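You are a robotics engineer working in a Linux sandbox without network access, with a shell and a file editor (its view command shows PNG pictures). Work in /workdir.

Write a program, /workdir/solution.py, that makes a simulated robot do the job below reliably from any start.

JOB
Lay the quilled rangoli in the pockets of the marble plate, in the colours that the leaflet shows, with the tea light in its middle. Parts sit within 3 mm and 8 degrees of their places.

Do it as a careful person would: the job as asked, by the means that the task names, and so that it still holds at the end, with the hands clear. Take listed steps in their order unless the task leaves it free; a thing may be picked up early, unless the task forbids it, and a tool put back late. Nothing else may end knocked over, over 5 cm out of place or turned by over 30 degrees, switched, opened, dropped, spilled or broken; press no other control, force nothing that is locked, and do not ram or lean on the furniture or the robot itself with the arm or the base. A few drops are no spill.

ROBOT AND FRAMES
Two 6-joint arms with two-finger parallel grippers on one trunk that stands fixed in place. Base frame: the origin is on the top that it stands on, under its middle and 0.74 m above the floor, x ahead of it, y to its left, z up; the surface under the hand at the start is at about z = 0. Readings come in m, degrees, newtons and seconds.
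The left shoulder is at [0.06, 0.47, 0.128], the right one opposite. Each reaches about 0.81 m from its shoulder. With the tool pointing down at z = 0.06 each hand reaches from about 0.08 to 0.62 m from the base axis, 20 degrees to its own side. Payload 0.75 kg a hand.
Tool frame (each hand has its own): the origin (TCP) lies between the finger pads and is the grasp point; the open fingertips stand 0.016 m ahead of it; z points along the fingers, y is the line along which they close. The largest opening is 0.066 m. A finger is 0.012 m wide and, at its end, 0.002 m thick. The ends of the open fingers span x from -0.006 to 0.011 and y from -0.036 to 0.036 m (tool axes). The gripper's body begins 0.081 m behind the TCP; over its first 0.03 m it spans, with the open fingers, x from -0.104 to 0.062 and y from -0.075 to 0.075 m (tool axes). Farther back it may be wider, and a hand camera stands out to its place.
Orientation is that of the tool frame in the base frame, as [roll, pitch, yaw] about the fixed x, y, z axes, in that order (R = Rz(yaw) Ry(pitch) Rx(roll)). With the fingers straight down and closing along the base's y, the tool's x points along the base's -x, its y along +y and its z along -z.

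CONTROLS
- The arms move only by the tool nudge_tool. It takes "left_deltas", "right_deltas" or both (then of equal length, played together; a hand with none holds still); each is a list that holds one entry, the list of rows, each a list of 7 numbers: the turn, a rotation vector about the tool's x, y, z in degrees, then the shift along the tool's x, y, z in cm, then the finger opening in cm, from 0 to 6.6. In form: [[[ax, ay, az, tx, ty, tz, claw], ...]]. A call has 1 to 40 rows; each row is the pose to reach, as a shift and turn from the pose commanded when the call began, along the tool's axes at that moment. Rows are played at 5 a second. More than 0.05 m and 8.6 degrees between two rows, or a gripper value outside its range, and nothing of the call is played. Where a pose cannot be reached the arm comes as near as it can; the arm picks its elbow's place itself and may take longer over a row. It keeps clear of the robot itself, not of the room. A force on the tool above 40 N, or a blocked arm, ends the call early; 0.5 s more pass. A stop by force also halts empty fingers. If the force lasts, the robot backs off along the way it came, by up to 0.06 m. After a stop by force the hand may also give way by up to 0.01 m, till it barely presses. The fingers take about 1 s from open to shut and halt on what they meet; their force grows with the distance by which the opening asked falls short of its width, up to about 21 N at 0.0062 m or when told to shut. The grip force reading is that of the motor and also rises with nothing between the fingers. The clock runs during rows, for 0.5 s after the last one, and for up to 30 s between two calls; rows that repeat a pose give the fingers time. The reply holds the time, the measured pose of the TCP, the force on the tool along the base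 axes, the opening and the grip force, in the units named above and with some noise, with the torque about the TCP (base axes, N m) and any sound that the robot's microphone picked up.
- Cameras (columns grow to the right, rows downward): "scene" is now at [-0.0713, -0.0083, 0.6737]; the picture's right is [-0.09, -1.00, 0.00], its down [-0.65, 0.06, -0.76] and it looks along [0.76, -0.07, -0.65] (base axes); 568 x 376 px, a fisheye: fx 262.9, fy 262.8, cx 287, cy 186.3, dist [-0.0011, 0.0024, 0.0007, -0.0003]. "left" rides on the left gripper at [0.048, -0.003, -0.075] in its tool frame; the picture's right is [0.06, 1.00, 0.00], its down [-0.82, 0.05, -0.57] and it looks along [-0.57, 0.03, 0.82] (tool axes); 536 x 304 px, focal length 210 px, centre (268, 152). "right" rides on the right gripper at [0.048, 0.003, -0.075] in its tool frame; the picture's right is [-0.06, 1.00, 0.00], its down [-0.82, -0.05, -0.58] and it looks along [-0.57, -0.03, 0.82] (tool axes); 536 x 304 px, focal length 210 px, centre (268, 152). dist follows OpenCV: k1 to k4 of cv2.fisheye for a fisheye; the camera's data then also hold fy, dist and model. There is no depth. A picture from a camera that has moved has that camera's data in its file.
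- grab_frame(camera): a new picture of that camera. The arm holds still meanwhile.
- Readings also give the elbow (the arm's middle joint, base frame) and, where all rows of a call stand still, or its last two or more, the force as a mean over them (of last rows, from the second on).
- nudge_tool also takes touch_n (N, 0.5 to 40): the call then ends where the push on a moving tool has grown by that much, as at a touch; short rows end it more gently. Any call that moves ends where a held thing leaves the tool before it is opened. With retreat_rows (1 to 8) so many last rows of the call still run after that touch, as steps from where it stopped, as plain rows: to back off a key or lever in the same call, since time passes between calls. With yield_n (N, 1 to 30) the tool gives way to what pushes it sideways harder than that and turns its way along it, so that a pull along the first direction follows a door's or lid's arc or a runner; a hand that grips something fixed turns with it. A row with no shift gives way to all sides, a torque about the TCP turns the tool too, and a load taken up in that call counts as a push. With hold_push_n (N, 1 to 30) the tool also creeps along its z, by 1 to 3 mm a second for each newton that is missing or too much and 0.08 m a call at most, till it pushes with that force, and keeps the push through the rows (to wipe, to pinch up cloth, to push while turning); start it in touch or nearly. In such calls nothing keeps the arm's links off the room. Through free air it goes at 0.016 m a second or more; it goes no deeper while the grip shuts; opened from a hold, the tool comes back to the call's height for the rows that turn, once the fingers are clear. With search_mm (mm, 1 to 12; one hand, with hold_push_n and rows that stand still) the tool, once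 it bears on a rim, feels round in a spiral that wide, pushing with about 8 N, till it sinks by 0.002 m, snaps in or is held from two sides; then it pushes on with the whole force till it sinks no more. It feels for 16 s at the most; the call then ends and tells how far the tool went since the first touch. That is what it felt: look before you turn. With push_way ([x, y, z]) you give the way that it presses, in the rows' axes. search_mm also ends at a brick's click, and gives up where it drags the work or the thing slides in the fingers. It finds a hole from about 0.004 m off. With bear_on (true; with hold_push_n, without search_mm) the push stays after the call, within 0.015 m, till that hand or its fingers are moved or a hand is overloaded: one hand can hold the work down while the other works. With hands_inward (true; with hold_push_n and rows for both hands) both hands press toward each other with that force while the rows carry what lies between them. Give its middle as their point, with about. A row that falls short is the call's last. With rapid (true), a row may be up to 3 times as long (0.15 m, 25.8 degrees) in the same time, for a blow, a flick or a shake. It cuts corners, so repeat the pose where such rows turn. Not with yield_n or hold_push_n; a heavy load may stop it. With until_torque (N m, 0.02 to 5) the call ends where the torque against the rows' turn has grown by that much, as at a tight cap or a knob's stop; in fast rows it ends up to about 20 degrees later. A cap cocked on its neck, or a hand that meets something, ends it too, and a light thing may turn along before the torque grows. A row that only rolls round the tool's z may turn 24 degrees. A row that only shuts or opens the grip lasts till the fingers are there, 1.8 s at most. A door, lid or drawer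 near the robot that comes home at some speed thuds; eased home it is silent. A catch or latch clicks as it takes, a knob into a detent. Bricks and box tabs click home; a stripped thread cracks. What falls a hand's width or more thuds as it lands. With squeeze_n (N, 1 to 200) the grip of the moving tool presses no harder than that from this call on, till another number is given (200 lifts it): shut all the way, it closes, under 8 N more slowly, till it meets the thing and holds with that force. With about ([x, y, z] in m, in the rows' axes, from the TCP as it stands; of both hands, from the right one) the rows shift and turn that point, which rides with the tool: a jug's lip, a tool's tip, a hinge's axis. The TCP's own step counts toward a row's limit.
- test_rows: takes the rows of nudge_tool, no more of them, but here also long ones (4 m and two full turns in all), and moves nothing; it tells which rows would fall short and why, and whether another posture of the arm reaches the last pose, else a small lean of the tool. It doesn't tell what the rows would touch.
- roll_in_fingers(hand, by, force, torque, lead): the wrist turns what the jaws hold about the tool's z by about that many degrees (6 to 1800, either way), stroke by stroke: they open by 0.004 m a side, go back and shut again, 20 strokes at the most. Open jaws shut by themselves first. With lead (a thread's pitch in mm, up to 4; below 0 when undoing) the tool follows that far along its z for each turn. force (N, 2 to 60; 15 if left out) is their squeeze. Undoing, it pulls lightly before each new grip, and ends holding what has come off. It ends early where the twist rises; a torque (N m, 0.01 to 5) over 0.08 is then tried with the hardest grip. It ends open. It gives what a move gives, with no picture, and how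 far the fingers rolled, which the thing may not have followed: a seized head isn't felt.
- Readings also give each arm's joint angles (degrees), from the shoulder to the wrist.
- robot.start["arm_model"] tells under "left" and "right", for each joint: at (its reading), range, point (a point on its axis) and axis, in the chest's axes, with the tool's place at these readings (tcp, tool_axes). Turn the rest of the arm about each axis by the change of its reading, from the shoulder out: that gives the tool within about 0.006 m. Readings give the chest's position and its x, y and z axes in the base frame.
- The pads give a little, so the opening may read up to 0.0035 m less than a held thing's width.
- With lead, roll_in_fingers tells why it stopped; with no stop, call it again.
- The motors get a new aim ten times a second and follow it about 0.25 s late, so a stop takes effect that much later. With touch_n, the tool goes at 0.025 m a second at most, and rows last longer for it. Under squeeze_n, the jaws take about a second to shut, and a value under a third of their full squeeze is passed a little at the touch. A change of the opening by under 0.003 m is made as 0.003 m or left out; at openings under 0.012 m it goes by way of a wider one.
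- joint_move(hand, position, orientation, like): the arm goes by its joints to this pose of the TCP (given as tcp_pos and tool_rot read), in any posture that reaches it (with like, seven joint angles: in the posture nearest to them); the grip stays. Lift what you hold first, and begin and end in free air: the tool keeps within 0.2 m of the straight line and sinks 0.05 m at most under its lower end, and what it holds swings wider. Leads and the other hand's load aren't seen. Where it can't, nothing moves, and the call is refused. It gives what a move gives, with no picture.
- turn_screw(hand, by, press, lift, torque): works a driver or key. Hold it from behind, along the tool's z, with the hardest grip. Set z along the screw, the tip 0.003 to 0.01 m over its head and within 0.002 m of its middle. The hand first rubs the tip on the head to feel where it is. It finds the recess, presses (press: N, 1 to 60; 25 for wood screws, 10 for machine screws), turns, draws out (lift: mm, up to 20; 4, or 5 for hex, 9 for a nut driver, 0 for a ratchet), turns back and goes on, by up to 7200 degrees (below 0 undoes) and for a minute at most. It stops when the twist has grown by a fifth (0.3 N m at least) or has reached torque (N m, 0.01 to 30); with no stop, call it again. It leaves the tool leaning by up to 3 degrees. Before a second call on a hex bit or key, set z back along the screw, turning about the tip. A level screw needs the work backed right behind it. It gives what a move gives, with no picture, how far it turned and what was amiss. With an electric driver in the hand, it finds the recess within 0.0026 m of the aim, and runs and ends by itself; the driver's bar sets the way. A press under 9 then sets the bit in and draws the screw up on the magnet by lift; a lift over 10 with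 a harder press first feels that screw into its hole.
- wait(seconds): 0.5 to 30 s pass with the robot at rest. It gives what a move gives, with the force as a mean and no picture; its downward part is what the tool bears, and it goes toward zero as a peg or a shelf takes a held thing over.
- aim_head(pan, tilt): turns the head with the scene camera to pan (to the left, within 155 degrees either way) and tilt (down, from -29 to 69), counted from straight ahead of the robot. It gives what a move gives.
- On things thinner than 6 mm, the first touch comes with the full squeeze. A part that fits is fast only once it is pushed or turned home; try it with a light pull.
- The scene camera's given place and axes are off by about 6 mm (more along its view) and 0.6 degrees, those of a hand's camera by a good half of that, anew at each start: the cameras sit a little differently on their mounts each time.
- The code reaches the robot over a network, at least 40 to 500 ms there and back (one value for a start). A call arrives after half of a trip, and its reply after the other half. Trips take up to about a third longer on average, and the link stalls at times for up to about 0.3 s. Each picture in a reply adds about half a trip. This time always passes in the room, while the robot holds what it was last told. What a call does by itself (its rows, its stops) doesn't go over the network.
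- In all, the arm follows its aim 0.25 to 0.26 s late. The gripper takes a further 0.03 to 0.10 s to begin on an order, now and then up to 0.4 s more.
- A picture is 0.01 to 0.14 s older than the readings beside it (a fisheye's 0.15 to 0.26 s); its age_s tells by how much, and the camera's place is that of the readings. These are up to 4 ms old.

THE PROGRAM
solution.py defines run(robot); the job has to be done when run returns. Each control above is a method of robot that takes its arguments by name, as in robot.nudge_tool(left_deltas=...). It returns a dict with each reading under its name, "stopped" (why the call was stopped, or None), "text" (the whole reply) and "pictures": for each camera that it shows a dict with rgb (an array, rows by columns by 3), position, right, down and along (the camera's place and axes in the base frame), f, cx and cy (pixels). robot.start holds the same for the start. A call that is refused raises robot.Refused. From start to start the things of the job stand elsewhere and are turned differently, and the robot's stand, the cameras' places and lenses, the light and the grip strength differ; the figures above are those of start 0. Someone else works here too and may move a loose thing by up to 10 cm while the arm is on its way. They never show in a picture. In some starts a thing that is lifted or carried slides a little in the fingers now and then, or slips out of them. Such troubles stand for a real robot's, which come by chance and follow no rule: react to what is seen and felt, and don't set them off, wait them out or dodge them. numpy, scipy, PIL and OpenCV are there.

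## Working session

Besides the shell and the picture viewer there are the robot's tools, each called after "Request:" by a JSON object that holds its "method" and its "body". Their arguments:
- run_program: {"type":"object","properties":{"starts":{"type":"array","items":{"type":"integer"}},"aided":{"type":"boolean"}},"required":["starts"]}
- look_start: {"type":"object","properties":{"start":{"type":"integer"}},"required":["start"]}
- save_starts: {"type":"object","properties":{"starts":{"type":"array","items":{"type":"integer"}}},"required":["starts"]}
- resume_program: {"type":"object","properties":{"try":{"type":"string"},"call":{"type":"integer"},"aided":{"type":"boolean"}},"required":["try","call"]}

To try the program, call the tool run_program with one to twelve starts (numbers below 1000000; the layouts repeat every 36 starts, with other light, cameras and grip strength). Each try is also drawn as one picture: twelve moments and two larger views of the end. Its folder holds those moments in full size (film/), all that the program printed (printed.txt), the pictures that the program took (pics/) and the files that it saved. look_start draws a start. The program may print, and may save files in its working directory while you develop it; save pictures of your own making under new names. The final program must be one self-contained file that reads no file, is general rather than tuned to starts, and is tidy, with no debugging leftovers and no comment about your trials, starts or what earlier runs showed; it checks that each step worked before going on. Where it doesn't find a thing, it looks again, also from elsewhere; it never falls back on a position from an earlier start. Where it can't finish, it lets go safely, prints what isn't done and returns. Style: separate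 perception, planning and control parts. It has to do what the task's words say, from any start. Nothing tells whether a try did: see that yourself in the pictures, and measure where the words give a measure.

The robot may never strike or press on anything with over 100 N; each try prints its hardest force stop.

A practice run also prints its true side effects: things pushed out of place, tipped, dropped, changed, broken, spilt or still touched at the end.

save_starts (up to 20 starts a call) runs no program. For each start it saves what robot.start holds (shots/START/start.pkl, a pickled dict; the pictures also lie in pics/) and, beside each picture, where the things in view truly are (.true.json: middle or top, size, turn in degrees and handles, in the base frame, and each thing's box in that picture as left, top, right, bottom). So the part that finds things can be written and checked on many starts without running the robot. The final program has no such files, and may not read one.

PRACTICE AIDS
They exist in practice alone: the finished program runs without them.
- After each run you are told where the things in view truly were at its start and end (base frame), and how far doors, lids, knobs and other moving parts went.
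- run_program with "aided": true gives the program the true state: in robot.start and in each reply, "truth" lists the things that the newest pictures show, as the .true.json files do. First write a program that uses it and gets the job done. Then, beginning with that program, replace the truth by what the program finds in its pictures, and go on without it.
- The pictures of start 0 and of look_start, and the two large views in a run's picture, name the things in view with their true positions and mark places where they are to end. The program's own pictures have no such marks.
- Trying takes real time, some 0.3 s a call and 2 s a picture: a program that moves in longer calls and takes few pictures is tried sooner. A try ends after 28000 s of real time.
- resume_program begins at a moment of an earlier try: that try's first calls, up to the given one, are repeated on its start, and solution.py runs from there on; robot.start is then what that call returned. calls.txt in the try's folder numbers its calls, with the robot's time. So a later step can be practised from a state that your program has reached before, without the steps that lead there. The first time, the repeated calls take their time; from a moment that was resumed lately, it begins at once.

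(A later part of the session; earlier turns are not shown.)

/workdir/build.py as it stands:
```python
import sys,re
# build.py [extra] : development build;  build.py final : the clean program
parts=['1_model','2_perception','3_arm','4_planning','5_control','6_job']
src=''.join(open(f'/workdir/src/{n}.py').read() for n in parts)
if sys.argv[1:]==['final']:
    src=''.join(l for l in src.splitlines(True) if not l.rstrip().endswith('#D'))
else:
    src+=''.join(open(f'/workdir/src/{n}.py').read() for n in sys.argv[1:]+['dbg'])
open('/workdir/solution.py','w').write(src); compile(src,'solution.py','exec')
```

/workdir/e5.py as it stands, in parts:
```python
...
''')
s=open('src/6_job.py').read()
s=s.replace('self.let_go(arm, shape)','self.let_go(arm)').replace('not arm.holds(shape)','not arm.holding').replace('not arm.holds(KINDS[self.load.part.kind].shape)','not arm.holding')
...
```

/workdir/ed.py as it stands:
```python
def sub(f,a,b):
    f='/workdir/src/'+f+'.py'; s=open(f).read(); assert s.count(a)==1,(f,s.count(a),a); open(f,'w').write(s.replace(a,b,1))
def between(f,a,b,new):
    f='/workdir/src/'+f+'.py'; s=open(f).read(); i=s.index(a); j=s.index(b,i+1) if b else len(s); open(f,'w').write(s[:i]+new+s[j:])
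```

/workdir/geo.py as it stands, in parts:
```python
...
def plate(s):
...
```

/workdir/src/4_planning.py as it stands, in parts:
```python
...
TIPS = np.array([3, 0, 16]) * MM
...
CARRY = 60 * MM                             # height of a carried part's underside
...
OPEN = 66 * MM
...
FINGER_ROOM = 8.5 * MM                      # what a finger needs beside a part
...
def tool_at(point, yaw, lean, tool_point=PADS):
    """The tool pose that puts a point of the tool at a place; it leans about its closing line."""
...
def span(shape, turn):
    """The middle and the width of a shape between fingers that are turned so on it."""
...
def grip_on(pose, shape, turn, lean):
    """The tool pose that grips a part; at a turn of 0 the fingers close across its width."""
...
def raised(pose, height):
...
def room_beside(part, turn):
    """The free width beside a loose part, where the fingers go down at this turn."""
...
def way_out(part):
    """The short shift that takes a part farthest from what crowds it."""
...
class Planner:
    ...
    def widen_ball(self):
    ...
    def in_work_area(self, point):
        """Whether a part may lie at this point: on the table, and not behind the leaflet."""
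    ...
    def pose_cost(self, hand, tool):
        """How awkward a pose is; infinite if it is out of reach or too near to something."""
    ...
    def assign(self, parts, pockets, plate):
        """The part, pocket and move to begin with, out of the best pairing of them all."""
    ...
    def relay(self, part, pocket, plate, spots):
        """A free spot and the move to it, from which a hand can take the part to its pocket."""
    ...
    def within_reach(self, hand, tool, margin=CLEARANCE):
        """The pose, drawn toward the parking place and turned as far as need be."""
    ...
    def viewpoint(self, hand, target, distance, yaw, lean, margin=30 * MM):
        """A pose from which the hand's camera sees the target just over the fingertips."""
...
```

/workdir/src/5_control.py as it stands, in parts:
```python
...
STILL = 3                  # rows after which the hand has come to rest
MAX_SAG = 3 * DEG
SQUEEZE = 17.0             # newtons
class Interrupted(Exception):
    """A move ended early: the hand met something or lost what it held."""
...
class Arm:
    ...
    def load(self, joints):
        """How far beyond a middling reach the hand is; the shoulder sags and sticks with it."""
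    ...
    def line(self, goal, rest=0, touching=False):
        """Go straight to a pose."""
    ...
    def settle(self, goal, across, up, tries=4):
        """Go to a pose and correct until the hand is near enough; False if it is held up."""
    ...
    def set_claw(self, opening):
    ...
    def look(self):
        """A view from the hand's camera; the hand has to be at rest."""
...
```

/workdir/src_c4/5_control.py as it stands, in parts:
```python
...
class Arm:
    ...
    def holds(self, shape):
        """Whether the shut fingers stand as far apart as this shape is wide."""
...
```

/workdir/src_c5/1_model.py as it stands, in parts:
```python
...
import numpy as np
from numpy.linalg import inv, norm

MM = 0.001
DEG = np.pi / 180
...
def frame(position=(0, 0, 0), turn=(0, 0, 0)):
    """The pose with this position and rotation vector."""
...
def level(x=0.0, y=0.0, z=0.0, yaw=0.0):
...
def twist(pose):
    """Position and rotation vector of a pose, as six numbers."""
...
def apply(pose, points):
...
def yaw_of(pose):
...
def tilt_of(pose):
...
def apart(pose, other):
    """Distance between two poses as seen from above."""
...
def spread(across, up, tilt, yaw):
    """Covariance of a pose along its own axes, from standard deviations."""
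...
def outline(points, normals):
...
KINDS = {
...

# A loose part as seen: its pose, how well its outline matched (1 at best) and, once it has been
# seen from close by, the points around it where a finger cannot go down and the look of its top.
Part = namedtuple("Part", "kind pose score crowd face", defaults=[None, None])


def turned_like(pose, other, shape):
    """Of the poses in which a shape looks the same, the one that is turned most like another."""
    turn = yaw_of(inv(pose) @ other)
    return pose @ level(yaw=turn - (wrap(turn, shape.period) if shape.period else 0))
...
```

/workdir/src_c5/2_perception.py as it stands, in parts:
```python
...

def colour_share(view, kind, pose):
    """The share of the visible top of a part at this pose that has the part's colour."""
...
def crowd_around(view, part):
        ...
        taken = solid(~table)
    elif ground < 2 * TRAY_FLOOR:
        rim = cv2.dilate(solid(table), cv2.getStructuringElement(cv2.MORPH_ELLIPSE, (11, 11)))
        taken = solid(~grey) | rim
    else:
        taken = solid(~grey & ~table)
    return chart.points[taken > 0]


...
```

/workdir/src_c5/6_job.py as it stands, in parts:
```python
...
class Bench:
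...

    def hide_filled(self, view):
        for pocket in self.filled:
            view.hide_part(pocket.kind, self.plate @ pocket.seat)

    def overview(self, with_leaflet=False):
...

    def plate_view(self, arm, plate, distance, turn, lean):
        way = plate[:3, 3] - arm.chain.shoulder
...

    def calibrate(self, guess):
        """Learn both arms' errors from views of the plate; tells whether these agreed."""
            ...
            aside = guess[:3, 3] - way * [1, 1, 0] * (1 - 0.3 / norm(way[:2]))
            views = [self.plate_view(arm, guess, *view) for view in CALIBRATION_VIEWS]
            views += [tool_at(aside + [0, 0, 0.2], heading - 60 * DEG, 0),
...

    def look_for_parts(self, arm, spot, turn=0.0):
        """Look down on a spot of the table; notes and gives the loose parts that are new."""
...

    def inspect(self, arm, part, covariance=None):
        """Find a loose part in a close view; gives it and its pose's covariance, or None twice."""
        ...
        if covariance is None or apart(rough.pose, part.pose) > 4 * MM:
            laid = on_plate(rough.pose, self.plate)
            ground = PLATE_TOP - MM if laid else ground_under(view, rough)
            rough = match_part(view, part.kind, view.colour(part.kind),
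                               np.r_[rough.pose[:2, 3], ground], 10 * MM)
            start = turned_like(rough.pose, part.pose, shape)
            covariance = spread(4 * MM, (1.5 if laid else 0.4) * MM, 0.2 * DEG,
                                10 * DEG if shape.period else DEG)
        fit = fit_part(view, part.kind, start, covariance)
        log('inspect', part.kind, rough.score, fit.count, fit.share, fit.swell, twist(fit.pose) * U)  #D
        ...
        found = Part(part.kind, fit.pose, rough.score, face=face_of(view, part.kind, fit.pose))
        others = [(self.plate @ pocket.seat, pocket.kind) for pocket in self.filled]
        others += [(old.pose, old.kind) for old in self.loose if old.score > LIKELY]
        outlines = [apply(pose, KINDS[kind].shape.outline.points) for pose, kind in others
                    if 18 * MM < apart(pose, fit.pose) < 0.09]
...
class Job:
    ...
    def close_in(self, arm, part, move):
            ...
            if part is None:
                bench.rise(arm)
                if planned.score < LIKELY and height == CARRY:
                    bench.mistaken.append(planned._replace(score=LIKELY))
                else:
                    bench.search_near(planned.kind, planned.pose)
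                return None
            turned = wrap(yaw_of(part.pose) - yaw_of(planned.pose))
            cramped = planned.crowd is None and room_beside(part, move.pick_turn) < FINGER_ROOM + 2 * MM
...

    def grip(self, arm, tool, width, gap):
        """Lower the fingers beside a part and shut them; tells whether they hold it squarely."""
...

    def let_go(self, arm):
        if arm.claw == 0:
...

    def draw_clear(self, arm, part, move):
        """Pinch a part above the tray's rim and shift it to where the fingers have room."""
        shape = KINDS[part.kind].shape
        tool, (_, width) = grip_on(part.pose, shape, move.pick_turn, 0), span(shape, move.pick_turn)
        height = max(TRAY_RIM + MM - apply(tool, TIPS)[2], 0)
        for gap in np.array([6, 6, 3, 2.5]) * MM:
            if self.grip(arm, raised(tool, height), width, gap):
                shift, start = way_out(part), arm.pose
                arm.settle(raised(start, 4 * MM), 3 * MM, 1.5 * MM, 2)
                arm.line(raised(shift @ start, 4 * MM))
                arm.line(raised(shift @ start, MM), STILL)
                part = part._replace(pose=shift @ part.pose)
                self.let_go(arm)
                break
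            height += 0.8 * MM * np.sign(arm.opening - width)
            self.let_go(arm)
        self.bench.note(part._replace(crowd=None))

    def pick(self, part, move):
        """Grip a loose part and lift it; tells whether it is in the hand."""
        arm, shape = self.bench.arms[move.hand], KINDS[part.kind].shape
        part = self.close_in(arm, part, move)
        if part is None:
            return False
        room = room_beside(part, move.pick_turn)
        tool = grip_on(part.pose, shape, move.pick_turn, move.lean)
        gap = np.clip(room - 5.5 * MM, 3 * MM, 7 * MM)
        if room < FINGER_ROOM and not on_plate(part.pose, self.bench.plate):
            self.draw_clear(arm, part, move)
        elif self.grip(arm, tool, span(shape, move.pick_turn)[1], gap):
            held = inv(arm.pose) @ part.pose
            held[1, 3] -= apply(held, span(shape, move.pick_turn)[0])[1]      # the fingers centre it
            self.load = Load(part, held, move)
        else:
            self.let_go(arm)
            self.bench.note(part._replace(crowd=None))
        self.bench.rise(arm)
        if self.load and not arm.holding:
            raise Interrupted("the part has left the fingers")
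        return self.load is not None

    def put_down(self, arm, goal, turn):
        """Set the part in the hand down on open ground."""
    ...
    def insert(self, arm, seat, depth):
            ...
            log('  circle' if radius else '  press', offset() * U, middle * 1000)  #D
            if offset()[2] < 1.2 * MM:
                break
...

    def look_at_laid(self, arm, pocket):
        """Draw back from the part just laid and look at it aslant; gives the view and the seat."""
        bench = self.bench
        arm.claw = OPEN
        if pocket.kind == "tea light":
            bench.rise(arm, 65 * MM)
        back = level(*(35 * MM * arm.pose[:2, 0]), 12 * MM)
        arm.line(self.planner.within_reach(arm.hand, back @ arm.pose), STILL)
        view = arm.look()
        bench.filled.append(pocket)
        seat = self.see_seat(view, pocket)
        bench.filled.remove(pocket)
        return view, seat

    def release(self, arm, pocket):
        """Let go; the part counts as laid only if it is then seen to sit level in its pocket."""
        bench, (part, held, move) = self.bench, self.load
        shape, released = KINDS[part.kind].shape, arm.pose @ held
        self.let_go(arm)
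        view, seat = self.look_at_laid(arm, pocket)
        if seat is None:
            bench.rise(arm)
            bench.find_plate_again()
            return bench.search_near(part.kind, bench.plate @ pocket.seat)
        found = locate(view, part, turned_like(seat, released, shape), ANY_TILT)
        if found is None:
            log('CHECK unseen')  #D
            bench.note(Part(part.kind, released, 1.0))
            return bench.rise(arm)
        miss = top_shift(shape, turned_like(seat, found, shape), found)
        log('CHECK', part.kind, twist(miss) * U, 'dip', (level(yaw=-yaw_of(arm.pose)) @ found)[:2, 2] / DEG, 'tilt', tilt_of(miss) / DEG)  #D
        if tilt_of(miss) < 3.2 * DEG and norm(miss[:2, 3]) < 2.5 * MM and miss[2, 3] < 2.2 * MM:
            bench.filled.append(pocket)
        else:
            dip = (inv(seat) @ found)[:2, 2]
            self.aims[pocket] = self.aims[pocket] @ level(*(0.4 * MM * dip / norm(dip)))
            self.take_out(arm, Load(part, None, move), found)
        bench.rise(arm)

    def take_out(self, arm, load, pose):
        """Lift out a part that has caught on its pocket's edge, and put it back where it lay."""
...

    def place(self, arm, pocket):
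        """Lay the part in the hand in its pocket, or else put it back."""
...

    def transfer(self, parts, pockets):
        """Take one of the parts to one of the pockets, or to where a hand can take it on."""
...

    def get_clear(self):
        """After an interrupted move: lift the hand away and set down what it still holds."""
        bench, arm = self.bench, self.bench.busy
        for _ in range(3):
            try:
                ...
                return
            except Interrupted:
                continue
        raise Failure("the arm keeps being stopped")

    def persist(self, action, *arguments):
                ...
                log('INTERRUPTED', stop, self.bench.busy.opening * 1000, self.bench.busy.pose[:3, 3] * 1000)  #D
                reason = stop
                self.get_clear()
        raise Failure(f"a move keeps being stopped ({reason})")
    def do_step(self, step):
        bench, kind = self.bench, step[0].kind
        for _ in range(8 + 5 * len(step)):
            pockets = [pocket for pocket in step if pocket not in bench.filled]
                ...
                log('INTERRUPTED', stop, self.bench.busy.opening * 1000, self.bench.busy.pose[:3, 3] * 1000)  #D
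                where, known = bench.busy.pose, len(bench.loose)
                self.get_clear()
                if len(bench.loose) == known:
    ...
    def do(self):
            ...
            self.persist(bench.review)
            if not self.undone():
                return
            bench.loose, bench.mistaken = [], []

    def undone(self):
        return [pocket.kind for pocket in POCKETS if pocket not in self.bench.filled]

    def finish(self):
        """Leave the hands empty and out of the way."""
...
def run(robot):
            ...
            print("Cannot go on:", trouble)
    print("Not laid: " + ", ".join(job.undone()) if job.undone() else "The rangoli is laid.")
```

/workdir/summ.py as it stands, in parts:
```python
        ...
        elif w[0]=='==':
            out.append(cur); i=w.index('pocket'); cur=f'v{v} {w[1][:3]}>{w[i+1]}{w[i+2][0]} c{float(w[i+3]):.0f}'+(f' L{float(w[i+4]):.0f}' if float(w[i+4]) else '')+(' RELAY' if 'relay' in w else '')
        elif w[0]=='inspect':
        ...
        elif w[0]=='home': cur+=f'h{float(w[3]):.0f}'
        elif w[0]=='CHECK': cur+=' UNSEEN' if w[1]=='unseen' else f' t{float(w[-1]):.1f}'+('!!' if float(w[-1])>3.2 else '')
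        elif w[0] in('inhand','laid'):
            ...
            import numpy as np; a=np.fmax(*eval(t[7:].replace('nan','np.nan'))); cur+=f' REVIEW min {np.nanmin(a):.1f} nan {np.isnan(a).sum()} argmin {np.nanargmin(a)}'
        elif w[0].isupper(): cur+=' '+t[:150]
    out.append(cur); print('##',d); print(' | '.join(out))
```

```bash
cd /workdir && cat > e61.py <<'E'
from ed import *
sub('5_control','MAX_SAG = 3 * DEG','MAX_SAG = 4 * DEG')
sub('1_model','from numpy.linalg import inv, norm\n','from numpy.linalg import inv, norm\nfrom scipy.optimize import least_squares\n')
between('1_model','# A loose part as seen','def turned_like(','''# A loose part as seen: its pose, how well its outline matched (1 at best) and, once it has been
# seen from close by, the points around it where a finger cannot go down and the look of its top.
# It is `astray` if it may have fallen, and so may not lie flat.
Part = namedtuple("Part", "kind pose score crowd face astray", defaults=[None, None, False])
ASKEW, ON_ITS_SIDE = 6 * DEG, 58 * DEG


''')
sub('2_perception','''def colour_share(view, kind, pose):''','''def sits_in(pocket, seat, pose):
    """Whether a part is down in its pocket; on the pocket's edge it would tilt nearly twice as much."""
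    shape = KINDS[pocket.kind].shape
    miss = top_shift(shape, turned_like(seat, pose, shape), pose)
    log('CHECK', pocket.kind, twist(miss) * U, 'tilt', tilt_of(miss) / DEG)  #D
    return (tilt_of(miss) < 0.56 * pocket.depth / np.ptp(shape.outline.points[:, 0])
            and norm(miss[:2, 3]) < 2.5 * MM and miss[2, 3] < 2.2 * MM)


BEARINGS = circle(1, 32).normals[:, :2]


def blob_extent(view, kind, near):
    """How far the patch of a part's colour next to a point reaches in each bearing; or None."""
    mask = cv2.morphologyEx(view.colour(kind) & (view.hidden == 0), cv2.MORPH_OPEN, np.ones((2, 2)),
                            anchor=(1, 1))
    labels = cv2.connectedComponents(mask)[1]
    chart = Chart(view, near, near[2], 22 * MM, MM)
    counts = np.bincount(cv2.remap(labels.astype(np.float32), chart.pixels.astype(np.float32), None,
                                   cv2.INTER_NEAREST).astype(int).ravel(), minlength=2)[1:]
    if counts.max() < 80:
        return None
    return (np.argwhere(labels == counts.argmax() + 1)[:, ::-1] @ BEARINGS.T).max(0)


def fit_body(views, kind, near, ground):
    """The pose of a part, however it lies, from its silhouettes, and their misfit in pixels."""
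    shape = KINDS[kind].shape
    seen = [(view, blob_extent(view, kind, near)) for view in views]
    seen = [(view, extent) for view, extent in seen if extent is not None]
    if len(seen) < 2:
        return None, np.inf
    lower = level(z=-shape.height / 2)
    body = apply(lower, corners(shape)[::2])

    def pose_at(state, start):
        return frame(near + state[:3] * MM) @ start @ frame(turn=state[3:6] * 4 * DEG)

    def misses(state, start):
        points = np.maximum(apply(pose_at(state, start), body), [-1, -1, ground])
        rows = [((view.project(points) + shift) @ BEARINGS.T).max(0) + state[6] - extent
                for (view, extent), shift in zip(seen, state[7:].reshape(-1, 2))]
        return np.concatenate(rows + [0.02 * state[3:6], 2 * state[6:7], 0.7 * state[7:]])

    tilts = np.array([(0, 0), (25, 0), (-25, 0), (0, 25), (0, -25), (90, 0)]) * DEG
    starts = [level(yaw=yaw) @ frame(turn=(*tilt, 0))
              for yaw in np.arange(0, shape.period or np.pi, 45 * DEG) for tilt in tilts]
    fits = [(least_squares(misses, np.zeros(7 + 2 * len(seen)), args=(start,), loss="soft_l1",
                           max_nfev=12, diff_step=None), start) for start in starts]
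    fit, start = min(fits, key=lambda entry: entry[0].cost)
    pose = pose_at(fit.x, start)
    if pose[2, 2] < 0:
        pose = pose @ frame(turn=(np.pi, 0, 0))
    if not shape.period:
        pose = pose @ level(yaw=np.arctan2(pose[2, 1], pose[2, 0]))        # x up the slope
    return pose @ lower, abs(fit.fun[:len(seen) * len(BEARINGS)]).mean()


def colour_share(view, kind, pose):''')

sub('6_job','''    def hide_filled(self, view):
        for pocket in self.filled:
            view.hide_part(pocket.kind, self.plate @ pocket.seat)
''','''    def hide_filled(self, view, kind=None):
        """Hide the parts that are laid, or only those that could be taken for the given kind."""
        for pocket in self.filled:
            if kind in (None, pocket.kind, "tea light"):
                view.hide_part(pocket.kind, self.plate @ pocket.seat)
''')
between('6_job','    def plate_view(','    def calibrate(','''    def view_of(self, arm, thing, distance, turn, lean):
        way = thing[:3, 3] - arm.chain.shoulder
        return self.planner.viewpoint(arm.hand, thing[:3, 3], distance,
                                      np.arctan2(way[1], way[0]) + turn * DEG, lean * DEG, 45 * MM)

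''')
s=open('src/6_job.py').read().replace('self.plate_view(','self.view_of('); open('src/6_job.py','w').write(s)
between('6_job','    def look_for_parts(','    def inspect(','''    def look_for_parts(self, arm, spot, turn=0.0, wanted=None):
        """Look down on a spot of the table; notes and gives the loose parts that are new."""
        arm.claw = OPEN
        self.travel(arm, self.planner.viewpoint(arm.hand, (*spot, 0), 0.3, turn, 16 * DEG), STILL)
        view, new = arm.look(), []
        view.hide(leaflet_corners(*self.planner.leaflet), 2)
        for kind in sorted(set(self.missing()), key=lambda kind: (kind != wanted, kind)):
            self.hide_filled(view, kind if kind == wanted else None)
            for part in find_parts(view, kind):
                twins = [old for old in self.loose + self.mistaken if same_part(old, part)]
                if self.planner.in_work_area(part.pose[:3, 3]) and all(t.score < part.score for t in twins):
                    self.note(part._replace(astray=any(twin.astray for twin in twins)))
                    new += [] if twins else [part]
        log('looked', spot, *[f'{p.kind} {p.score:.2f}@{p.pose[0,3]:.3f},{p.pose[1,3]:.3f}' for p in new])  #D
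        return [part for part in new if part.kind == wanted]

    def survey(self, spots, turn=0.0, wanted=None):
        """Look at spots on both sides, or only until a new part of the wanted kind shows."""
        for arm in sorted(self.arms.values(), key=lambda arm: arm is not self.busy):
            side = np.sign(arm.chain.shoulder[1])
            for x, y in spots:
                new = self.look_for_parts(arm, (x, y * side), turn * side, wanted)
                if any(part.score > LIKELY for part in new):
                    return

    def search_near(self, kind, pose):
        """Look for a part that was moved or fell, around the place where it last was."""
        arm = self.busy or self.arm_for(pose[:2, 3])
        for ahead in (0.04, 0.14, -0.06):
            new = self.look_for_parts(arm, (max(pose[0, 3] + ahead, 0.13), pose[1, 3]), wanted=kind)
            self.loose = [old._replace(astray=True) if any(same_part(old, part) for part in new) else old
                          for old in self.loose]
            if any(part.score > LIKELY for part in new):
                return

    def candidates(self, kind, count):
        """The loose parts of a kind to use next; one that has gone astray comes first."""
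        def known(least):
            parts = [part for part in self.loose if part.kind == kind and part.score > least]
            return sorted(parts, key=lambda part: -part.score)

        for turn in (0, -70 * DEG):
            if not known(0):
                self.survey(NEAR_SPOTS + FAR_SPOTS, turn, kind)
        strays = [part._replace(astray=True) for part in known(0)
                  if part.astray or on_plate(part.pose, self.plate)]
        return strays[:1] or known(LIKELY)[:count] or known(0)[:1]

    def neighbours(self, pose):
        """Points on the outlines of the other parts around a pose."""
        others = [(self.plate @ pocket.seat, pocket.kind) for pocket in self.filled]
        others += [(old.pose, old.kind) for old in self.loose if old.score > LIKELY]
        return np.vstack([np.zeros((0, 3))] + [apply(other, KINDS[kind].shape.outline.points)
                                               for other, kind in others if 18 * MM < apart(other, pose) < 0.09])

    def study(self, part):
        """Look at a part from three sides to find how it lies; None if it is not there."""
        arm, views = self.arm_for(part.pose[:2, 3]), []
        arm.claw = OPEN
        self.forget(part)
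        for turn in (0, 60, -60):
            self.travel(arm, self.view_of(arm, part.pose, 0.19, turn, -10), STILL)
            views.append(arm.look())
            self.hide_filled(views[-1], part.kind)
        ground = PLATE_TOP if apart(part.pose, self.plate) < PLATE_RADIUS - 20 * MM else 0
        pose, misfit = fit_body(views, part.kind, np.r_[part.pose[:2, 3], ground + 10 * MM], ground)
        log('STUDY', part.kind, misfit, *([] if pose is None else [pose[:3, 3] * 1000, tilt_of(pose) / DEG, yaw_of(pose) / DEG]))  #D
        if misfit > 1.5:
            return None
        return Part(part.kind, pose, 1.0, self.neighbours(pose), astray=True)

''')
between('6_job','        others = [(self.plate @ pocket.seat, pocket.kind) for pocket in self.filled]\n        others += [(old.pose, old.kind) for old in self.loose if old.score > LIKELY]\n        outlines','        drift =','''        crowd = np.vstack([crowd_around(view, found), self.neighbours(fit.pose)])
''')
sub('6_job','''            laid = on_plate(rough.pose, self.plate)
            ground = PLATE_TOP - MM if laid else ground_under(view, rough)
            rough = match_part(view, part.kind, view.colour(part.kind),
                               np.r_[rough.pose[:2, 3], ground], 10 * MM)
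''','''            near = np.r_[rough.pose[:2, 3], ground_under(view, rough)]
            rough = match_part(view, part.kind, view.colour(part.kind), near, 10 * MM)
''')
sub('6_job','''            covariance = spread(4 * MM, (1.5 if laid else 0.4) * MM, 0.2 * DEG,
                                10 * DEG if shape.period else DEG)
''','''            covariance = spread(4 * MM, 0.4 * MM, 0.2 * DEG, 10 * DEG if shape.period else DEG)
''')
sub('6_job','''    def hide_filled(''','''    def missing(self):
        return [pocket.kind for pocket in POCKETS if pocket not in self.filled]

    def hide_filled(''')
sub('2_perception','''    elif ground < 2 * TRAY_FLOOR:
''','''    else:
''')
sub('2_perception','''    else:
        taken = solid(~grey & ~table)
''','')
sub('6_job','''                bench.rise(arm)
                if planned.score < LIKELY and height == CARRY:
                    bench.mistaken.append(planned._replace(score=LIKELY))
                else:
                    bench.search_near(planned.kind, planned.pose)
                return None
''','''                bench.note(planned._replace(astray=True))
                bench.rise(arm)
                return None
''')
between('6_job','    def grip(','    def let_go(','''    def grip(self, arm, part, move, gap, height=0.0):
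        """Lower the fingers beside a part and shut them; tells whether they hold it and no more."""
        shape = KINDS[part.kind].shape
        tool = raised(grip_on(part.pose, shape, move.pick_turn, move.lean), height)
        width = span(shape, move.pick_turn)[1] + shape.height * abs(tool[:3, 1] @ part.pose[:3, 2])
        arm.claw = min(width + 2 * gap, OPEN)
        arm.settle(raised(tool, 12 * MM), gap / 4, 3 * MM, 3)
        if arm.settle(tool, 1.2 * MM, 0.7 * MM):
            arm.set_claw(0)
        log('grip', arm.opening * 1000, twist(inv(tool) @ arm.pose) * U)  #D
        if not (arm.holding and span(shape, 0)[1] - 3.5 * MM < arm.opening < width + 1.5 * MM):
            return False
        held = inv(arm.pose) @ part.pose
        held[1, 3] -= apply(held, span(shape, move.pick_turn)[0] + [0, 0, shape.grip])[1]    # centred
        self.load = Load(part, held, move)
        return True

''')
between('6_job','    def draw_clear(','    def put_down(','''    def draw_clear(self, arm, part, move):
        """Pinch a part above the tray's rim and shift it to where the fingers have room."""
        shape, move = KINDS[part.kind].shape, move._replace(lean=0)
        height = max(TRAY_RIM + MM - apply(grip_on(part.pose, shape, move.pick_turn, 0), TIPS)[2], 0)
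        for gap in np.array([6, 6, 3, 2.5]) * MM:
            if self.grip(arm, part, move, gap, height):
                shift, start = way_out(part), arm.pose
                arm.settle(raised(start, 4 * MM), 3 * MM, 1.5 * MM, 2)
                arm.line(raised(shift @ start, 4 * MM))
                arm.line(raised(shift @ start, MM), STILL)
                part = part._replace(pose=shift @ part.pose)
                self.let_go(arm)
                break
            height += 0.8 * MM * np.sign(arm.opening - span(shape, move.pick_turn)[1])
            self.let_go(arm)
        self.bench.note(part._replace(crowd=None))

    def lift(self, arm):
        """Raise the hand; tells whether it brings a part along."""
        self.bench.rise(arm)
        if self.load and not arm.holding:
            raise Interrupted("the part has left the fingers")
        return self.load is not None

    def pick(self, arm, part, move):
        """Grip a part that lies flat and lift it; tells whether it is in the hand."""
        part = self.close_in(arm, part, move)
        if part is None:
            return False
        room = room_beside(part, move.pick_turn)
        if room < FINGER_ROOM:
            self.draw_clear(arm, part, move)
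        elif not self.grip(arm, part, move, np.clip(room - 5.5 * MM, 3 * MM, 7 * MM)):
            self.let_go(arm)
            self.bench.note(part._replace(astray=True))
        return self.lift(arm)

    def seize(self, arm, part, move):
        """Grip a part that lies askew or on the plate, by its very top where it is crowded."""
        tool = grip_on(part.pose, KINDS[part.kind].shape, move.pick_turn, move.lean)
        self.bench.travel(arm, self.planner.within_reach(arm.hand, raised(tool, CARRY)))
        arm.line(self.planner.within_reach(arm.hand, raised(tool, 25 * MM)))
        room = room_beside(part, move.pick_turn)
        tries = [(np.clip(room - 5.5 * MM, 3 * MM, 7 * MM), 0), (6 * MM, 4.5 * MM)]
        for gap, height in tries[::-1] if room < FINGER_ROOM else tries:
            if self.grip(arm, part, move, gap, height):
                break
            self.let_go(arm)
        else:
            self.bench.note(part)
        return self.lift(arm)

    def tip_over(self, part):
        """Push over a part that stands on its side, with the shut fingers at its upper edge."""
        bench, shape = self.bench, KINDS[part.kind].shape
        arm, points = bench.arm_for(part.pose[:2, 3]), apply(part.pose, corners(shape))
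        edge = np.r_[points[:, :2].mean(0), points[:, 2].max() - 4 * MM]
        way = -part.pose[:3, 2] * [1, 1, 0] / np.sin(tilt_of(part.pose))
        tool = min((tool_at(edge, np.arctan2(way[1], way[0]) + turn, 0, TIPS) for turn in (-np.pi / 2, np.pi / 2)),
                   key=lambda tool: self.planner.pose_cost(arm.hand, tool))
        if self.planner.pose_cost(arm.hand, tool) == np.inf:
            return bench.dismiss(part._replace(score=1.0))
        bench.note(part)
        before = frame(-20 * MM * way) @ tool
        arm.claw = 5 * MM
        bench.travel(arm, self.planner.within_reach(arm.hand, raised(before, CARRY)))
        arm.settle(before, 2 * MM, MM, 3)
        arm.line(frame(6 * MM * way) @ tool, STILL)
        bench.rise(arm)

''')
between('6_job','    def look_at_laid(','    def place(','''    def look_at_laid(self, arm, pocket):
        """Draw back from the part just laid and look at it aslant; gives the view and the seat."""
        bench = self.bench
        back = level(*(35 * MM * arm.pose[:2, 0]), 12 * MM)
        arm.line(self.planner.within_reach(arm.hand, back @ arm.pose), STILL)
        view = arm.look()
        bench.filled.append(pocket)
        seat = self.see_seat(view, pocket)
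        bench.filled.remove(pocket)
        return view, seat

    def release(self, arm, pocket):
        """Let go; the part counts as laid only if it is then seen to sit level in its pocket."""
        bench, (part, held, move) = self.bench, self.load
        shape, released = KINDS[part.kind].shape, arm.pose @ held
        self.let_go(arm)
        arm.claw = OPEN
        if shape is LIGHT:
            bench.rise(arm, 65 * MM)
        above = raised(arm.pose, 4 * MM)
        view, seat = self.look_at_laid(arm, pocket)
        if seat is None:
            bench.rise(arm)
            bench.find_plate_again()
            return bench.search_near(part.kind, bench.plate @ pocket.seat)
        expected = turned_like(seat, released, shape)
        found = locate(view, part, expected, ANY_TILT)
        if found is None:
            arm.line(self.planner.within_reach(arm.hand, above), STILL)
            found = locate(arm.look(), part, expected, ANY_TILT)
        if found is None:
            log('CHECK unseen')  #D
            bench.note(Part(part.kind, released, 1.0, astray=True))
        elif sits_in(pocket, seat, found):
            bench.filled.append(pocket)
        else:
            log('REJECTED')  #D
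            dip = (inv(seat) @ found)[:2, 2]
            self.aims[pocket] = self.aims[pocket] @ level(*(0.4 * MM * dip / norm(dip)))
            self.take_out(arm, part, move, found)
        bench.rise(arm)

    def take_out(self, arm, part, move, pose):
        """Lift out a part that has caught on its pocket's edge, and put it back where it lay."""
        tool = grip_on(pose, KINDS[part.kind].shape, move.pick_turn, move.lean)
        arm.line(self.planner.within_reach(arm.hand, raised(tool, 28 * MM)))
        caught = Part(part.kind, pose, 1.0, astray=True)
        if self.grip(arm, caught, move, 6 * MM):
            self.load = self.load._replace(part=part)
            self.put_back(arm)
        else:
            self.let_go(arm)
            self.bench.note(caught)

''')
between('6_job','    def transfer(','    def get_clear(','''    def relay(self, part, pocket):
        """Take a part to a bare spot from which a hand can take it on to its pocket."""
        bench = self.bench
        view, _ = bench.overview()
        spots = [spot for spot in RELAY_SPOTS if is_bare(view, spot, 36 * MM)]
        stopover, move = self.planner.relay(part, pocket, bench.plate, spots[:6])
        log('RELAY', move.hand, move.cost, move.pick_turn / DEG, move.lean / DEG)  #D
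        if move.hand is None:
            return bench.dismiss(part._replace(score=1.0))
        arm = bench.arms[move.hand]
        if (self.seize if part.astray else self.pick)(arm, part, move):
            self.put_down(arm, stopover, move.place_turn)

    def retrieve(self, stray, pocket):
        """Find out how a part lies that has gone astray, and get it to lie flat in the open."""
        bench = self.bench
        part = bench.study(stray)
        if part is None:
            bench.dismiss(stray._replace(score=min(stray.score, LIKELY), astray=False))
            if stray.score > LIKELY:
                bench.search_near(stray.kind, stray.pose)
        elif tilt_of(part.pose) > ON_ITS_SIDE:
            self.tip_over(part)
        elif tilt_of(part.pose) > ASKEW or part.pose[2, 3] > TRAY_FLOOR + 3 * MM:
            self.relay(part, pocket)
        else:
            bench.note(Part(part.kind, level(*part.pose[:3, 3], yaw_of(part.pose)), part.score))

    def transfer(self, parts, pockets):
        """Take one of the parts to one of the pockets, or else a step nearer to it."""
        bench = self.bench
        part, pocket, move = self.planner.assign(parts, pockets, bench.plate)
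        log('==', part.kind, part.pose[:3, 3] * 1000, 'pocket', POCKETS.index(pocket), move.hand, move.cost, move.lean / DEG, 'astray' * part.astray)  #D
        if part.astray:
            self.retrieve(part, pocket)
        elif move.hand is None:
            self.relay(part, pocket)
        elif self.pick(bench.arms[move.hand], part, move):
            self.place(bench.arms[move.hand], pocket)

''')
sub('6_job','''    def look_for_parts(''','''    def dismiss(self, part):
        """Pass over a sighting from now on, unless it comes again with a better score."""
        self.forget(part)
        self.mistaken.append(part)

    def look_for_parts(''')
sub('6_job','''    def get_clear(self):
        """After an interrupted move: lift the hand away and set down what it still holds."""
        bench, arm = self.bench, self.bench.busy
''','''    def get_clear(self, stop=None):
        """After an interrupted move: lift the hand away and set down what it still holds."""
        bench, arm = self.bench, self.bench.busy
        if isinstance(stop, FellShort):
            self.planner.widen_ball()
''')
sub('6_job','''                reason = stop
                self.get_clear()''','''                reason = stop
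                self.get_clear(stop)''')
sub('6_job','''len(bench.loose)
                self.get_clear()''','''len(bench.loose)
                self.get_clear(stop)''')
sub('6_job','''            except Interrupted:
                continue
''','''            except FellShort:
                self.planner.widen_ball()
            except Interrupted:
                continue
''')
sub('6_job','''            if not self.undone():
                return''','''            if not bench.missing():
                return''')
sub('6_job','''    def undone(self):
        return [pocket.kind for pocket in POCKETS if pocket not in self.bench.filled]

''','')
sub('6_job','''    print("Not laid: " + ", ".join(job.undone()) if job.undone() else "The rangoli is laid.")''','''    missing = job.bench.missing()
    print("Not laid: " + ", ".join(missing) if missing else "The rangoli is laid.")''')
sub('6_job','for _ in range(8 + 5 * len(step)):','for _ in range(12 + 6 * len(step)):')
sub('6_job','if offset()[2] < 1.2 * MM:','if offset()[2] < 1.2 * MM + min(radius, MM):')
sub('2_perception',', diff_step=None','')
E
python3 e61.py && python3 build.py exp3 && grep -n "sunk" src/*.py | cut -c1-140
```

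```text
src/2_perception.py:269:def fit_part(view, kind, start, covariance, reaches=(6, 4, 2.5, 2, 2), sunk=0.0):
src/2_perception.py:270:    """Exact pose of a part from its silhouette; `sunk` is how deep it stands in a pocket."""
src/2_perception.py:278:        image, sunk = -view.linear.min(2), shape.height
src/2_perception.py:282:        return points + np.where(facing, sunk, shape.height)[:, None] * [0, 0, 1], normals
src/6_job.py:460:            sunk = slide[2, 3] if abs(slide[2, 3]) > 2.5 * MM else 0
src/6_job.py:461:            found = expected @ level(*slide[:2, 3], sunk, yaw_of(slide))
src/6_job.py:478:                       sunk=POCKET_DEPTH)
src/6_job.py:498:            sunk = max(min(offset()[2], depth) - 5.5 * MM, -0.5 * MM) - min(radius, MM)
src/6_job.py:500:            ring = [level(*(middle + radius * np.array([np.cos(a), np.sin(a)])), sunk,
src/6_job.py:501:                          1.5 * DEG * np.sin(2 * a)) for a in angles] + [level(*middle, sunk)]
```

```bash
cd /workdir && cat > e62.py <<'E'
from ed import *
sub('6_job','''            bench.dismiss(stray._replace(score=min(stray.score, LIKELY), astray=False))
''','''            bench.dismiss(stray, LIKELY)
''')
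sub('6_job','''    def dismiss(self, part):
        """Pass over a sighting from now on, unless it comes again with a better score."""
        self.forget(part)
        self.mistaken.append(part)
''','''    def dismiss(self, part, score=1.0):
        """Pass over a sighting from now on, unless it comes again with more than this score."""
        self.forget(part)
        self.mistaken.append(Part(part.kind, part.pose, score))
''')
s=open('src/6_job.py').read().replace('bench.dismiss(part._replace(score=1.0))','bench.dismiss(part)'); open('src/6_job.py','w').write(s)
sub('6_job','''            if not known(0):
                self.survey(NEAR_SPOTS + FAR_SPOTS, turn, kind)
''','''            if not known(0):
                self.mistaken = [part for part in self.mistaken if part.kind != kind or not turn]
                self.survey(NEAR_SPOTS + FAR_SPOTS, turn, kind)
''')
E
python3 e62.py
cat > src/exp5.py <<'E'

_place, _study = Job.place, Bench.study
_rng = np.random.default_rng(int(1e6 * 0.37))
_dropped = set()
DROP = {0: 'rim', 1: 'rim', 3: 'way', 5: 'plate', 7: 'rim', 9: 'plate', 11: 'way', 13: 'rim', 16: 'plate', 18: 'way', 19: 'rim'}


def place(self, arm, pocket):
    n = POCKETS.index(pocket)
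    key = (pocket.kind, sum(p.kind == pocket.kind for p in self.bench.filled))
    n = [p.kind for p in POCKETS].index(pocket.kind) + key[1]
    if n in DROP and key not in _dropped:
        _dropped.add(key)
        rng = np.random.default_rng([n, int(abs(self.bench.plate[0, 3]) * 1e4)])
        c, now = self.bench.plate[:2, 3], (arm.pose @ self.load.held)[:2, 3]
        way = (now - c) / norm(now - c)
        r = {'rim': PLATE_RADIUS + rng.uniform(-2, 9) * MM, 'plate': rng.uniform(0.03, 0.11), 'way': rng.uniform(0.13, norm(now - c))}[DROP[n]]
        goal = level(*(c + r * way - now)) @ arm.pose
        self.bench.travel(arm, self.planner.within_reach(arm.hand, goal), STILL)
        log('DROP', DROP[n], (arm.pose @ self.load.held)[:3, 3] * 1000)
        arm.set_claw(arm.opening + 6 * MM)
        arm.set_claw(0)
        raise Interrupted('dropped on purpose')
    return _place(self, arm, pocket)


def study(self, part):
    r = _study(self, part)
    c = [c for c in CALLS if c[0] == 'grab_frame'][-1]
    for t in c[2].get('truth', []):
        if 'plate' not in t['name'] and norm(np.array(t['centre'][:2]) - part.pose[:2, 3]) < 0.025:
            mid = None if r is None else apply(r.pose, [-0.0085 * ('petal' in part.kind), 0, 0.0075]) * 1000
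            log('TRUE', t['name'][14:], np.array(t['centre']) * 1000, t['tilt'], 'mid', mid)
    return r


Job.place, Bench.study = place, study
E
python3 - <<'E'
s=open('/workdir/summ.py').read()
s=s.replace("""' t{float(w[-1]):.1f}'+('!!' if float(w[-1])>3.2 else '')""","""' t{float(w[-1]):.1f}'""").replace("+(' RELAY' if 'relay' in w else '')","+('*' if 'astray' in w else '')")
s=s.replace("cur+=' '+t[:150]","cur+=' '+re.sub(r'\\s+',' ',t)[:110]")
open('/workdir/summ.py','w').write(s)
E
python3 build.py exp3
```

```text
(no output)
```

Request:
{"method": "run_program", "body": {"starts": [33,1], "aided": true}}

```text
start 33: the program ran to its end; ended at 1321 s after 653 calls; force stops 0; side effects: none; picture: runs/019_start33/film.png
truly, at the start (base frame, m): marble rangoli plate middle [0.284, 0.061, 0.007], turned -91.0 degrees; large quilled petal middle [0.276, 0.403, 0.012], turned -173.0 degrees; large quilled leaf middle [0.178, 0.518, 0.008], turned 82.0 degrees; large quilled coil middle [0.328, 0.363, 0.012], turned 91.0 degrees; large quilled petal middle [0.224, 0.259, 0.012], turned -93.0 degrees; large quilled leaf middle [0.396, 0.335, 0.012], turned -93.0 degrees; large quilled coil middle [0.327, 0.507, 0.008], turned 150.0 degrees; large quilled petal middle [0.224, 0.335, 0.012], turned -76.0 degrees; large quilled leaf middle [0.396, 0.411, 0.012], turned 83.0 degrees; large quilled coil middle [0.284, 0.284, 0.012], turned -9.0 degrees; large quilled petal middle [0.287, -0.157, 0.012], turned 98.0 degrees; large quilled leaf middle [0.225, -0.23, 0.012], turned -84.0 degrees; large quilled coil middle [0.277, -0.309, 0.012], turned -94.0 degrees; large quilled petal middle [0.23, -0.154, 0.012], turned 91.0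 degrees; large quilled leaf middle [0.282, -0.233, 0.012], turned -92.0 degrees; large quilled coil middle [0.22, -0.306, 0.012], turned -100.0 degrees
truly, at the end (base frame, m): marble rangoli plate middle [0.284, 0.061, 0.007], turned -91.0 degrees; large quilled petal middle [0.256, 0.112, 0.017], turned 120.0 degrees; large quilled leaf middle [0.362, 0.104, 0.017], turned 29.0 degrees; large quilled coil middle [0.385, 0.058, 0.017], turned 94.0 degrees; large quilled petal middle [0.314, 0.111, 0.017], turned 59.0 degrees; large quilled leaf middle [0.285, 0.151, 0.017], turned -91.0 degrees; large quilled coil middle [0.336, 0.147, 0.017], turned 53.0 degrees; large quilled petal middle [0.342, 0.06, 0.017], turned 0.0 degrees; large quilled leaf middle [0.207, 0.107, 0.017], turned 149.0 degrees; large quilled coil middle [0.235, 0.15, 0.017], turned -41.0 degrees; large quilled petal middle [0.225, 0.063, 0.017], turned 179.0 degrees; large quilled leaf middle [0.281, -0.03, 0.017], turned -90.0 degrees; large quilled coil middle [0.332, -0.028, 0.017], turned -14.0 degrees; large quilled petal middle [0.253, 0.01, 0.017], turned -121.0 degrees; large quilled leaf middle [0.205, 0.017, 0.017], turned -151.0 degrees; large quilled coil middle [0.232, -0.026, 0.017], turned -102.0 degrees
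The rangoli is laid.
cpu 161 calls 653 views 133 MB 258

start 1: the program ran to its end; ended at 1139 s after 591 calls; force stops 0; side effects: none; picture: runs/019_start1/film.png
truly, at the start (base frame, m): marble rangoli plate middle [0.295, 0.04, 0.007], turned -88.0 degrees; large quilled petal middle [0.377, 0.31, 0.012], turned -88.0 degrees; large quilled leaf middle [0.223, 0.505, 0.008], turned 92.0 degrees; large quilled coil middle [0.35, 0.255, 0.012], turned -149.0 degrees; large quilled petal middle [0.272, 0.258, 0.012], turned -94.0 degrees; large quilled leaf middle [0.445, 0.33, 0.012], turned -94.0 degrees; large quilled coil middle [0.253, 0.33, 0.012], turned -28.0 degrees; large quilled petal middle [0.345, 0.495, 0.008], turned 166.0 degrees; large quilled leaf middle [0.447, 0.406, 0.012], turned 81.0 degrees; large quilled coil middle [0.309, 0.342, 0.012], turned -5.0 degrees; large quilled petal middle [0.331, -0.169, 0.012], turned 101.0 degrees; large quilled leaf middle [0.274, -0.245, 0.012], turned -80.0 degrees; large quilled coil middle [0.331, -0.321, 0.012], turned -90.0 degrees; large quilled petal middle [0.274, -0.169, 0.012], turned 95.0 degrees; large quilled leaf middle [0.331, -0.245, 0.012], turned -88.0 degrees; large quilled coil middle [0.274, -0.321, 0.012], turned -96.0 degrees
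truly, at the end (base frame, m): marble rangoli plate middle [0.218, 0.056, 0.007], turned -88.0 degrees; large quilled petal middle [0.276, 0.059, 0.017], turned 2.0 degrees; large quilled leaf middle [0.294, 0.104, 0.017], turned -148.0 degrees; large quilled coil middle [0.318, 0.06, 0.017], turned -141.0 degrees; large quilled petal middle [0.246, 0.108, 0.017], turned 62.0 degrees; large quilled leaf middle [0.138, 0.098, 0.017], turned 152.0 degrees; large quilled coil middle [0.265, 0.146, 0.017], turned -92.0 degrees; large quilled petal middle [0.186, 0.105, 0.017], turned 123.0 degrees; large quilled leaf middle [0.215, 0.146, 0.017], turned 94.0 degrees; large quilled coil middle [0.164, 0.142, 0.017], turned -58.0 degrees; large quilled petal middle [0.16, 0.054, 0.017], turned -178.0 degrees; large quilled leaf middle [0.298, 0.014, 0.017], turned -28.0 degrees; large quilled coil middle [0.272, -0.029, 0.017], turned -20.0 degrees; large quilled petal middle [0.19, 0.004, 0.017], turned -117.0 degrees; large quilled leaf middle [0.221, -0.034, 0.017], turned -88.0 degrees; large quilled coil middle [0.171, -0.034, 0.017], turned -41.0 degrees
The rangoli is laid.
cpu 126 calls 591 views 122 MB 243
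```

```bash
cd /workdir && python3 summ.py 019 | sed 's/\( look\)\{4,\}/ looks/g'; python3 build.py exp3 exp5
```

```text
## runs/019_start1
 ov0.82 ov0.84 calib 0.52 ov0.84 | v31 hol>0r c1 g55 p4o3o3o2o2 t0.6 | v35 pin>2l c0 g26 p0 t0.3 | v39 pin>1l c0 g26 p-0 t0.6 | v43 pin>3r c1 g26 p4o4o-0 t0.3 | v47 ora>4l c1 g26 p1 t1.0 | v51 ora>6r c1 g26 p1 t0.4 | v55 ora>5r c1 g26 p4o0 face0.00 t0.2 | v60 gre>8l c0 g18 held(-0.1,-0.1,2.8,-0,0,-0) p1 t0.7 | v64 gre>9l c1 g18 p-0 t0.9 | v68 gre>11r c0 g18 p1 t0.3 | v72 gre>12r c1 g18 p5o4o1 t1.1 | v76 gre>10r c6 L21 insp(0.69,1.00) room10 | v77 gre>10r c8 L21 insp(0.73,1.00) room10 room10 g18 held(-0.4,0.4,3.3,0,0,-0) p3o3o3o3o3o3 p3o3o3o3o3o3 plate(57,0.75,-0.02,0.25) t1.5 | v82 gre>7N cinf ov0.88 RELAY left 8.63 270.00 15.00 g45 | v85 gre>7l c3 L-8 g18 p2o2o2 t0.4 | v89 blu>14l c0 g22 p0 t0.4 | v93 blu>13l c0 g22 p3o-0 t1.0 | v97 blu>15r c0 g22 p2o1 t0.2 | v101 yel>16l c0 g22 p0 t0.1 | v105 yel>18r c0 g22 p4o1 t0.6 | v109 yel>17r c3 L8 g22 p0 face0.00 t1.0 | v114 tea>19r c1 room5 | v115 tea>19r c1 g37 p2o-0 t1.5 REVIEW min 0.7 nan 3 argmin 16
## runs/019_start33
 ov0.86 calib 0.71 ov0.85 | v25 hol>0r c1 L-8 room11 g55 p-0 t0.3 | v29 pin>2l c0 g25 p0 t0.3 | v33 pin>1l c0 g25 p3o2o0 t0.3 | v37 pin>3r c2 g25 p-1 t0.3 | v41 ora>4l c1 g25 p1 t0.5 | v45 ora>6r c1 g25 p0 t0.2 | v49 ora>5r c2 g25 p0 t0.4 | v53 gre>8l c0 g18 p0 t0.7 | v57 gre>9l c0 g18 p3o1 LAIDTILT6 t5.9 REJECTED g18 | v61 gre>9l c0 g18 p-0 t0.6 | v65 gre>11r c0 g18 p1o-1 t0.4 | v69 gre>10r c0 g18 p4o3o1 t0.9 | v73 gre>12r c3 g18 p-0 t0.6 | v77 gre>7N cinf ov0.89 RELAY left 7.43 270.00 21.00 INTERRUPTED the hand fell short of its aim 65.80 [198.69 512.91 86.94] look | v79 gre>7N cinf* STUDY green leaf 1.27 [191.33 513.93 10.91] 25.55 80.14 ov0.89 RELAY left 4.98 -45.00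 15.00 g0 g0 | v83 gre>7N cinf* STUDY green leaf 0.95 [198.4 516.94 -3.41] 13.39 55.63 ov0.89 RELAY left 11.85 0.00 27.00 INTERRUPTED the hand fell short of its aim 35.80 [200.24 525.29 38.56] look | v88 gre>7N cinf* STUDY green leaf 1.79 [206.42 510.9 -3.07] 31.28 56.18 look look look | v94 gre>7N cinf ov0.89 RELAY left 4.74 -25.00 15.00 g18 | v97 gre>7l c1 | v98 gre>7l c0 g18 p1 t0.9 | v102 blu>14l c0 g22 p0 t0.8 | v106 blu>13l c1 L-8 g22 p1 t0.8 | v110 blu>15r c0 g22 p-0 t0.5 | v114 yel>16l c0 g22 p3o-0 t0.5 | v118 yel>18r c0 g22 p-0 t1.3 | v122 yel>17r c1 g22 p4o-0 t0.9 | v126 tea>19r c1 L-8 g37 p6o2o-0 t0.9 REVIEW min 0.7 nan 3 argmin 16
```

Request:
{"method": "run_program", "body": {"starts": [6,8], "aided": true}}

```text
start 6: the program ran to its end; ended at 4635 s after 2356 calls; force stops 5, the hardest at 45 N; side effects: none; picture: runs/020_start6/film.png
truly, at the start (base frame, m): marble rangoli plate middle [0.295, 0.009, 0.007], turned -90.0 degrees; large quilled petal middle [0.281, 0.285, 0.012], turned -81.0 degrees; large quilled leaf middle [0.217, 0.27, 0.012], turned 127.0 degrees; large quilled coil middle [0.168, 0.257, 0.008], turned 131.0 degrees; large quilled petal middle [0.224, 0.209, 0.012], turned -93.0 degrees; large quilled leaf middle [0.396, 0.285, 0.012], turned -93.0 degrees; large quilled coil middle [0.344, 0.312, 0.012], turned -119.0 degrees; large quilled petal middle [0.27, 0.384, 0.012], turned 106.0 degrees; large quilled leaf middle [0.396, 0.361, 0.012], turned 83.0 degrees; large quilled coil middle [0.265, 0.464, 0.008], turned -90.0 degrees; large quilled petal middle [0.281, -0.219, 0.012], turned 101.0 degrees; large quilled leaf middle [0.224, -0.295, 0.012], turned -80.0 degrees; large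 quilled coil middle [0.281, -0.371, 0.012], turned -90.0 degrees; large quilled petal middle [0.224, -0.219, 0.012], turned 95.0 degrees; large quilled leaf middle [0.281, -0.295, 0.012], turned -88.0 degrees; large quilled coil middle [0.224, -0.371, 0.012], turned -96.0 degrees
truly, at the end (base frame, m): marble rangoli plate middle [0.298, 0.005, 0.007], turned -90.0 degrees; large quilled petal middle [0.356, 0.005, 0.017], turned 0.0 degrees; large quilled leaf middle [0.375, 0.051, 0.017], turned 31.0 degrees; large quilled coil middle [0.246, 0.091, 0.017], turned 94.0 degrees; large quilled petal middle [0.327, 0.055, 0.017], turned 60.0 degrees; large quilled leaf middle [0.22, 0.049, 0.017], turned -29.0 degrees; large quilled coil middle [0.348, 0.093, 0.017], turned -158.0 degrees; large quilled petal middle [0.269, 0.055, 0.017], turned 120.0 degrees; large quilled leaf middle [0.298, 0.095, 0.017], turned 91.0 degrees; large quilled coil middle [0.399, 0.006, 0.017], turned 65.0 degrees; large quilled petal middle [0.327, -0.045, 0.017], turned -60.0 degrees; large quilled leaf middle [0.375, -0.04, 0.017], turned -31.0 degrees; large quilled coil middle [0.197, 0.004, 0.017], turned -93.0 degrees; large quilled petal middle [0.269, -0.046, 0.017], turned -120.0 degrees; large quilled leaf middle [0.298, -0.085, 0.017], turned -91.0 degrees; large quilled coil middle [0.247, -0.083, 0.017], turned -48.0 degrees
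Not laid: tea light
cpu 557 calls 2356 views 653 MB 811

start 8: the program ran to its end; ended at 6333 s after 3036 calls; force stops 0; side effects: none; picture: runs/020_start8/film.png
truly, at the start (base frame, m): marble rangoli plate middle [0.313, 0.055, 0.007], turned -94.0 degrees; large quilled petal middle [0.351, 0.423, 0.012], turned 35.0 degrees; large quilled leaf middle [0.348, 0.49, 0.008], turned 86.0 degrees; large quilled coil middle [0.389, 0.259, 0.012], turned 84.0 degrees; large quilled petal middle [0.274, 0.259, 0.012], turned -93.0 degrees; large quilled leaf middle [0.446, 0.335, 0.012], turned -93.0 degrees; large quilled coil middle [0.383, 0.32, 0.012], turned -125.0 degrees; large quilled petal middle [0.274, 0.335, 0.012], turned -76.0 degrees; large quilled leaf middle [0.446, 0.411, 0.012], turned 83.0 degrees; large quilled coil middle [0.342, 0.266, 0.012], turned 3.0 degrees; large quilled petal middle [0.331, -0.169, 0.012], turned 101.0 degrees; large quilled leaf middle [0.274, -0.245, 0.012], turned -80.0 degrees; large quilled coil middle [0.331, -0.321, 0.012], turned -90.0 degrees; large quilled petal middle [0.274, -0.169, 0.012], turned 95.0 degrees; large quilled leaf middle [0.331, -0.245, 0.012], turned -88.0 degrees; large quilled coil middle [0.274, -0.321, 0.012], turned -96.0 degrees
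truly, at the end (base frame, m): marble rangoli plate middle [0.313, 0.053, 0.007], turned -94.0 degrees; large quilled petal middle [0.371, 0.048, 0.017], turned -4.0 degrees; large quilled leaf middle [0.239, 0.103, 0.017], turned 146.0 degrees; large quilled coil middle [0.27, 0.144, 0.017], turned 91.0 degrees; large quilled petal middle [0.347, 0.101, 0.017], turned 57.0 degrees; large quilled leaf middle [0.32, 0.143, 0.017], turned -95.0 degrees; large quilled coil middle [0.371, 0.136, 0.017], turned 180.0 degrees; large quilled petal middle [0.288, 0.105, 0.017], turned 116.0 degrees; large quilled leaf middle [0.361, 0.184, 0.009], turned 165.0 degrees; large quilled coil middle [0.414, 0.045, 0.017], turned -17.0 degrees; large quilled petal middle [0.338, -0.001, 0.017], turned -65.0 degrees; large quilled leaf middle [0.232, 0.013, 0.017], turned -155.0 degrees; large quilled coil middle [0.213, 0.061, 0.017], turned -101.0 degrees; large quilled petal middle [0.28, 0.004, 0.017], turned -124.0 degrees; large quilled leaf middle [0.306, -0.037, 0.016], turned -94.0 degrees; large quilled coil middle [0.256, -0.031, 0.017], turned -71.0 degrees
Not laid: green leaf, green leaf, tea light
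cpu 774 calls 3036 views 808 MB 964
```

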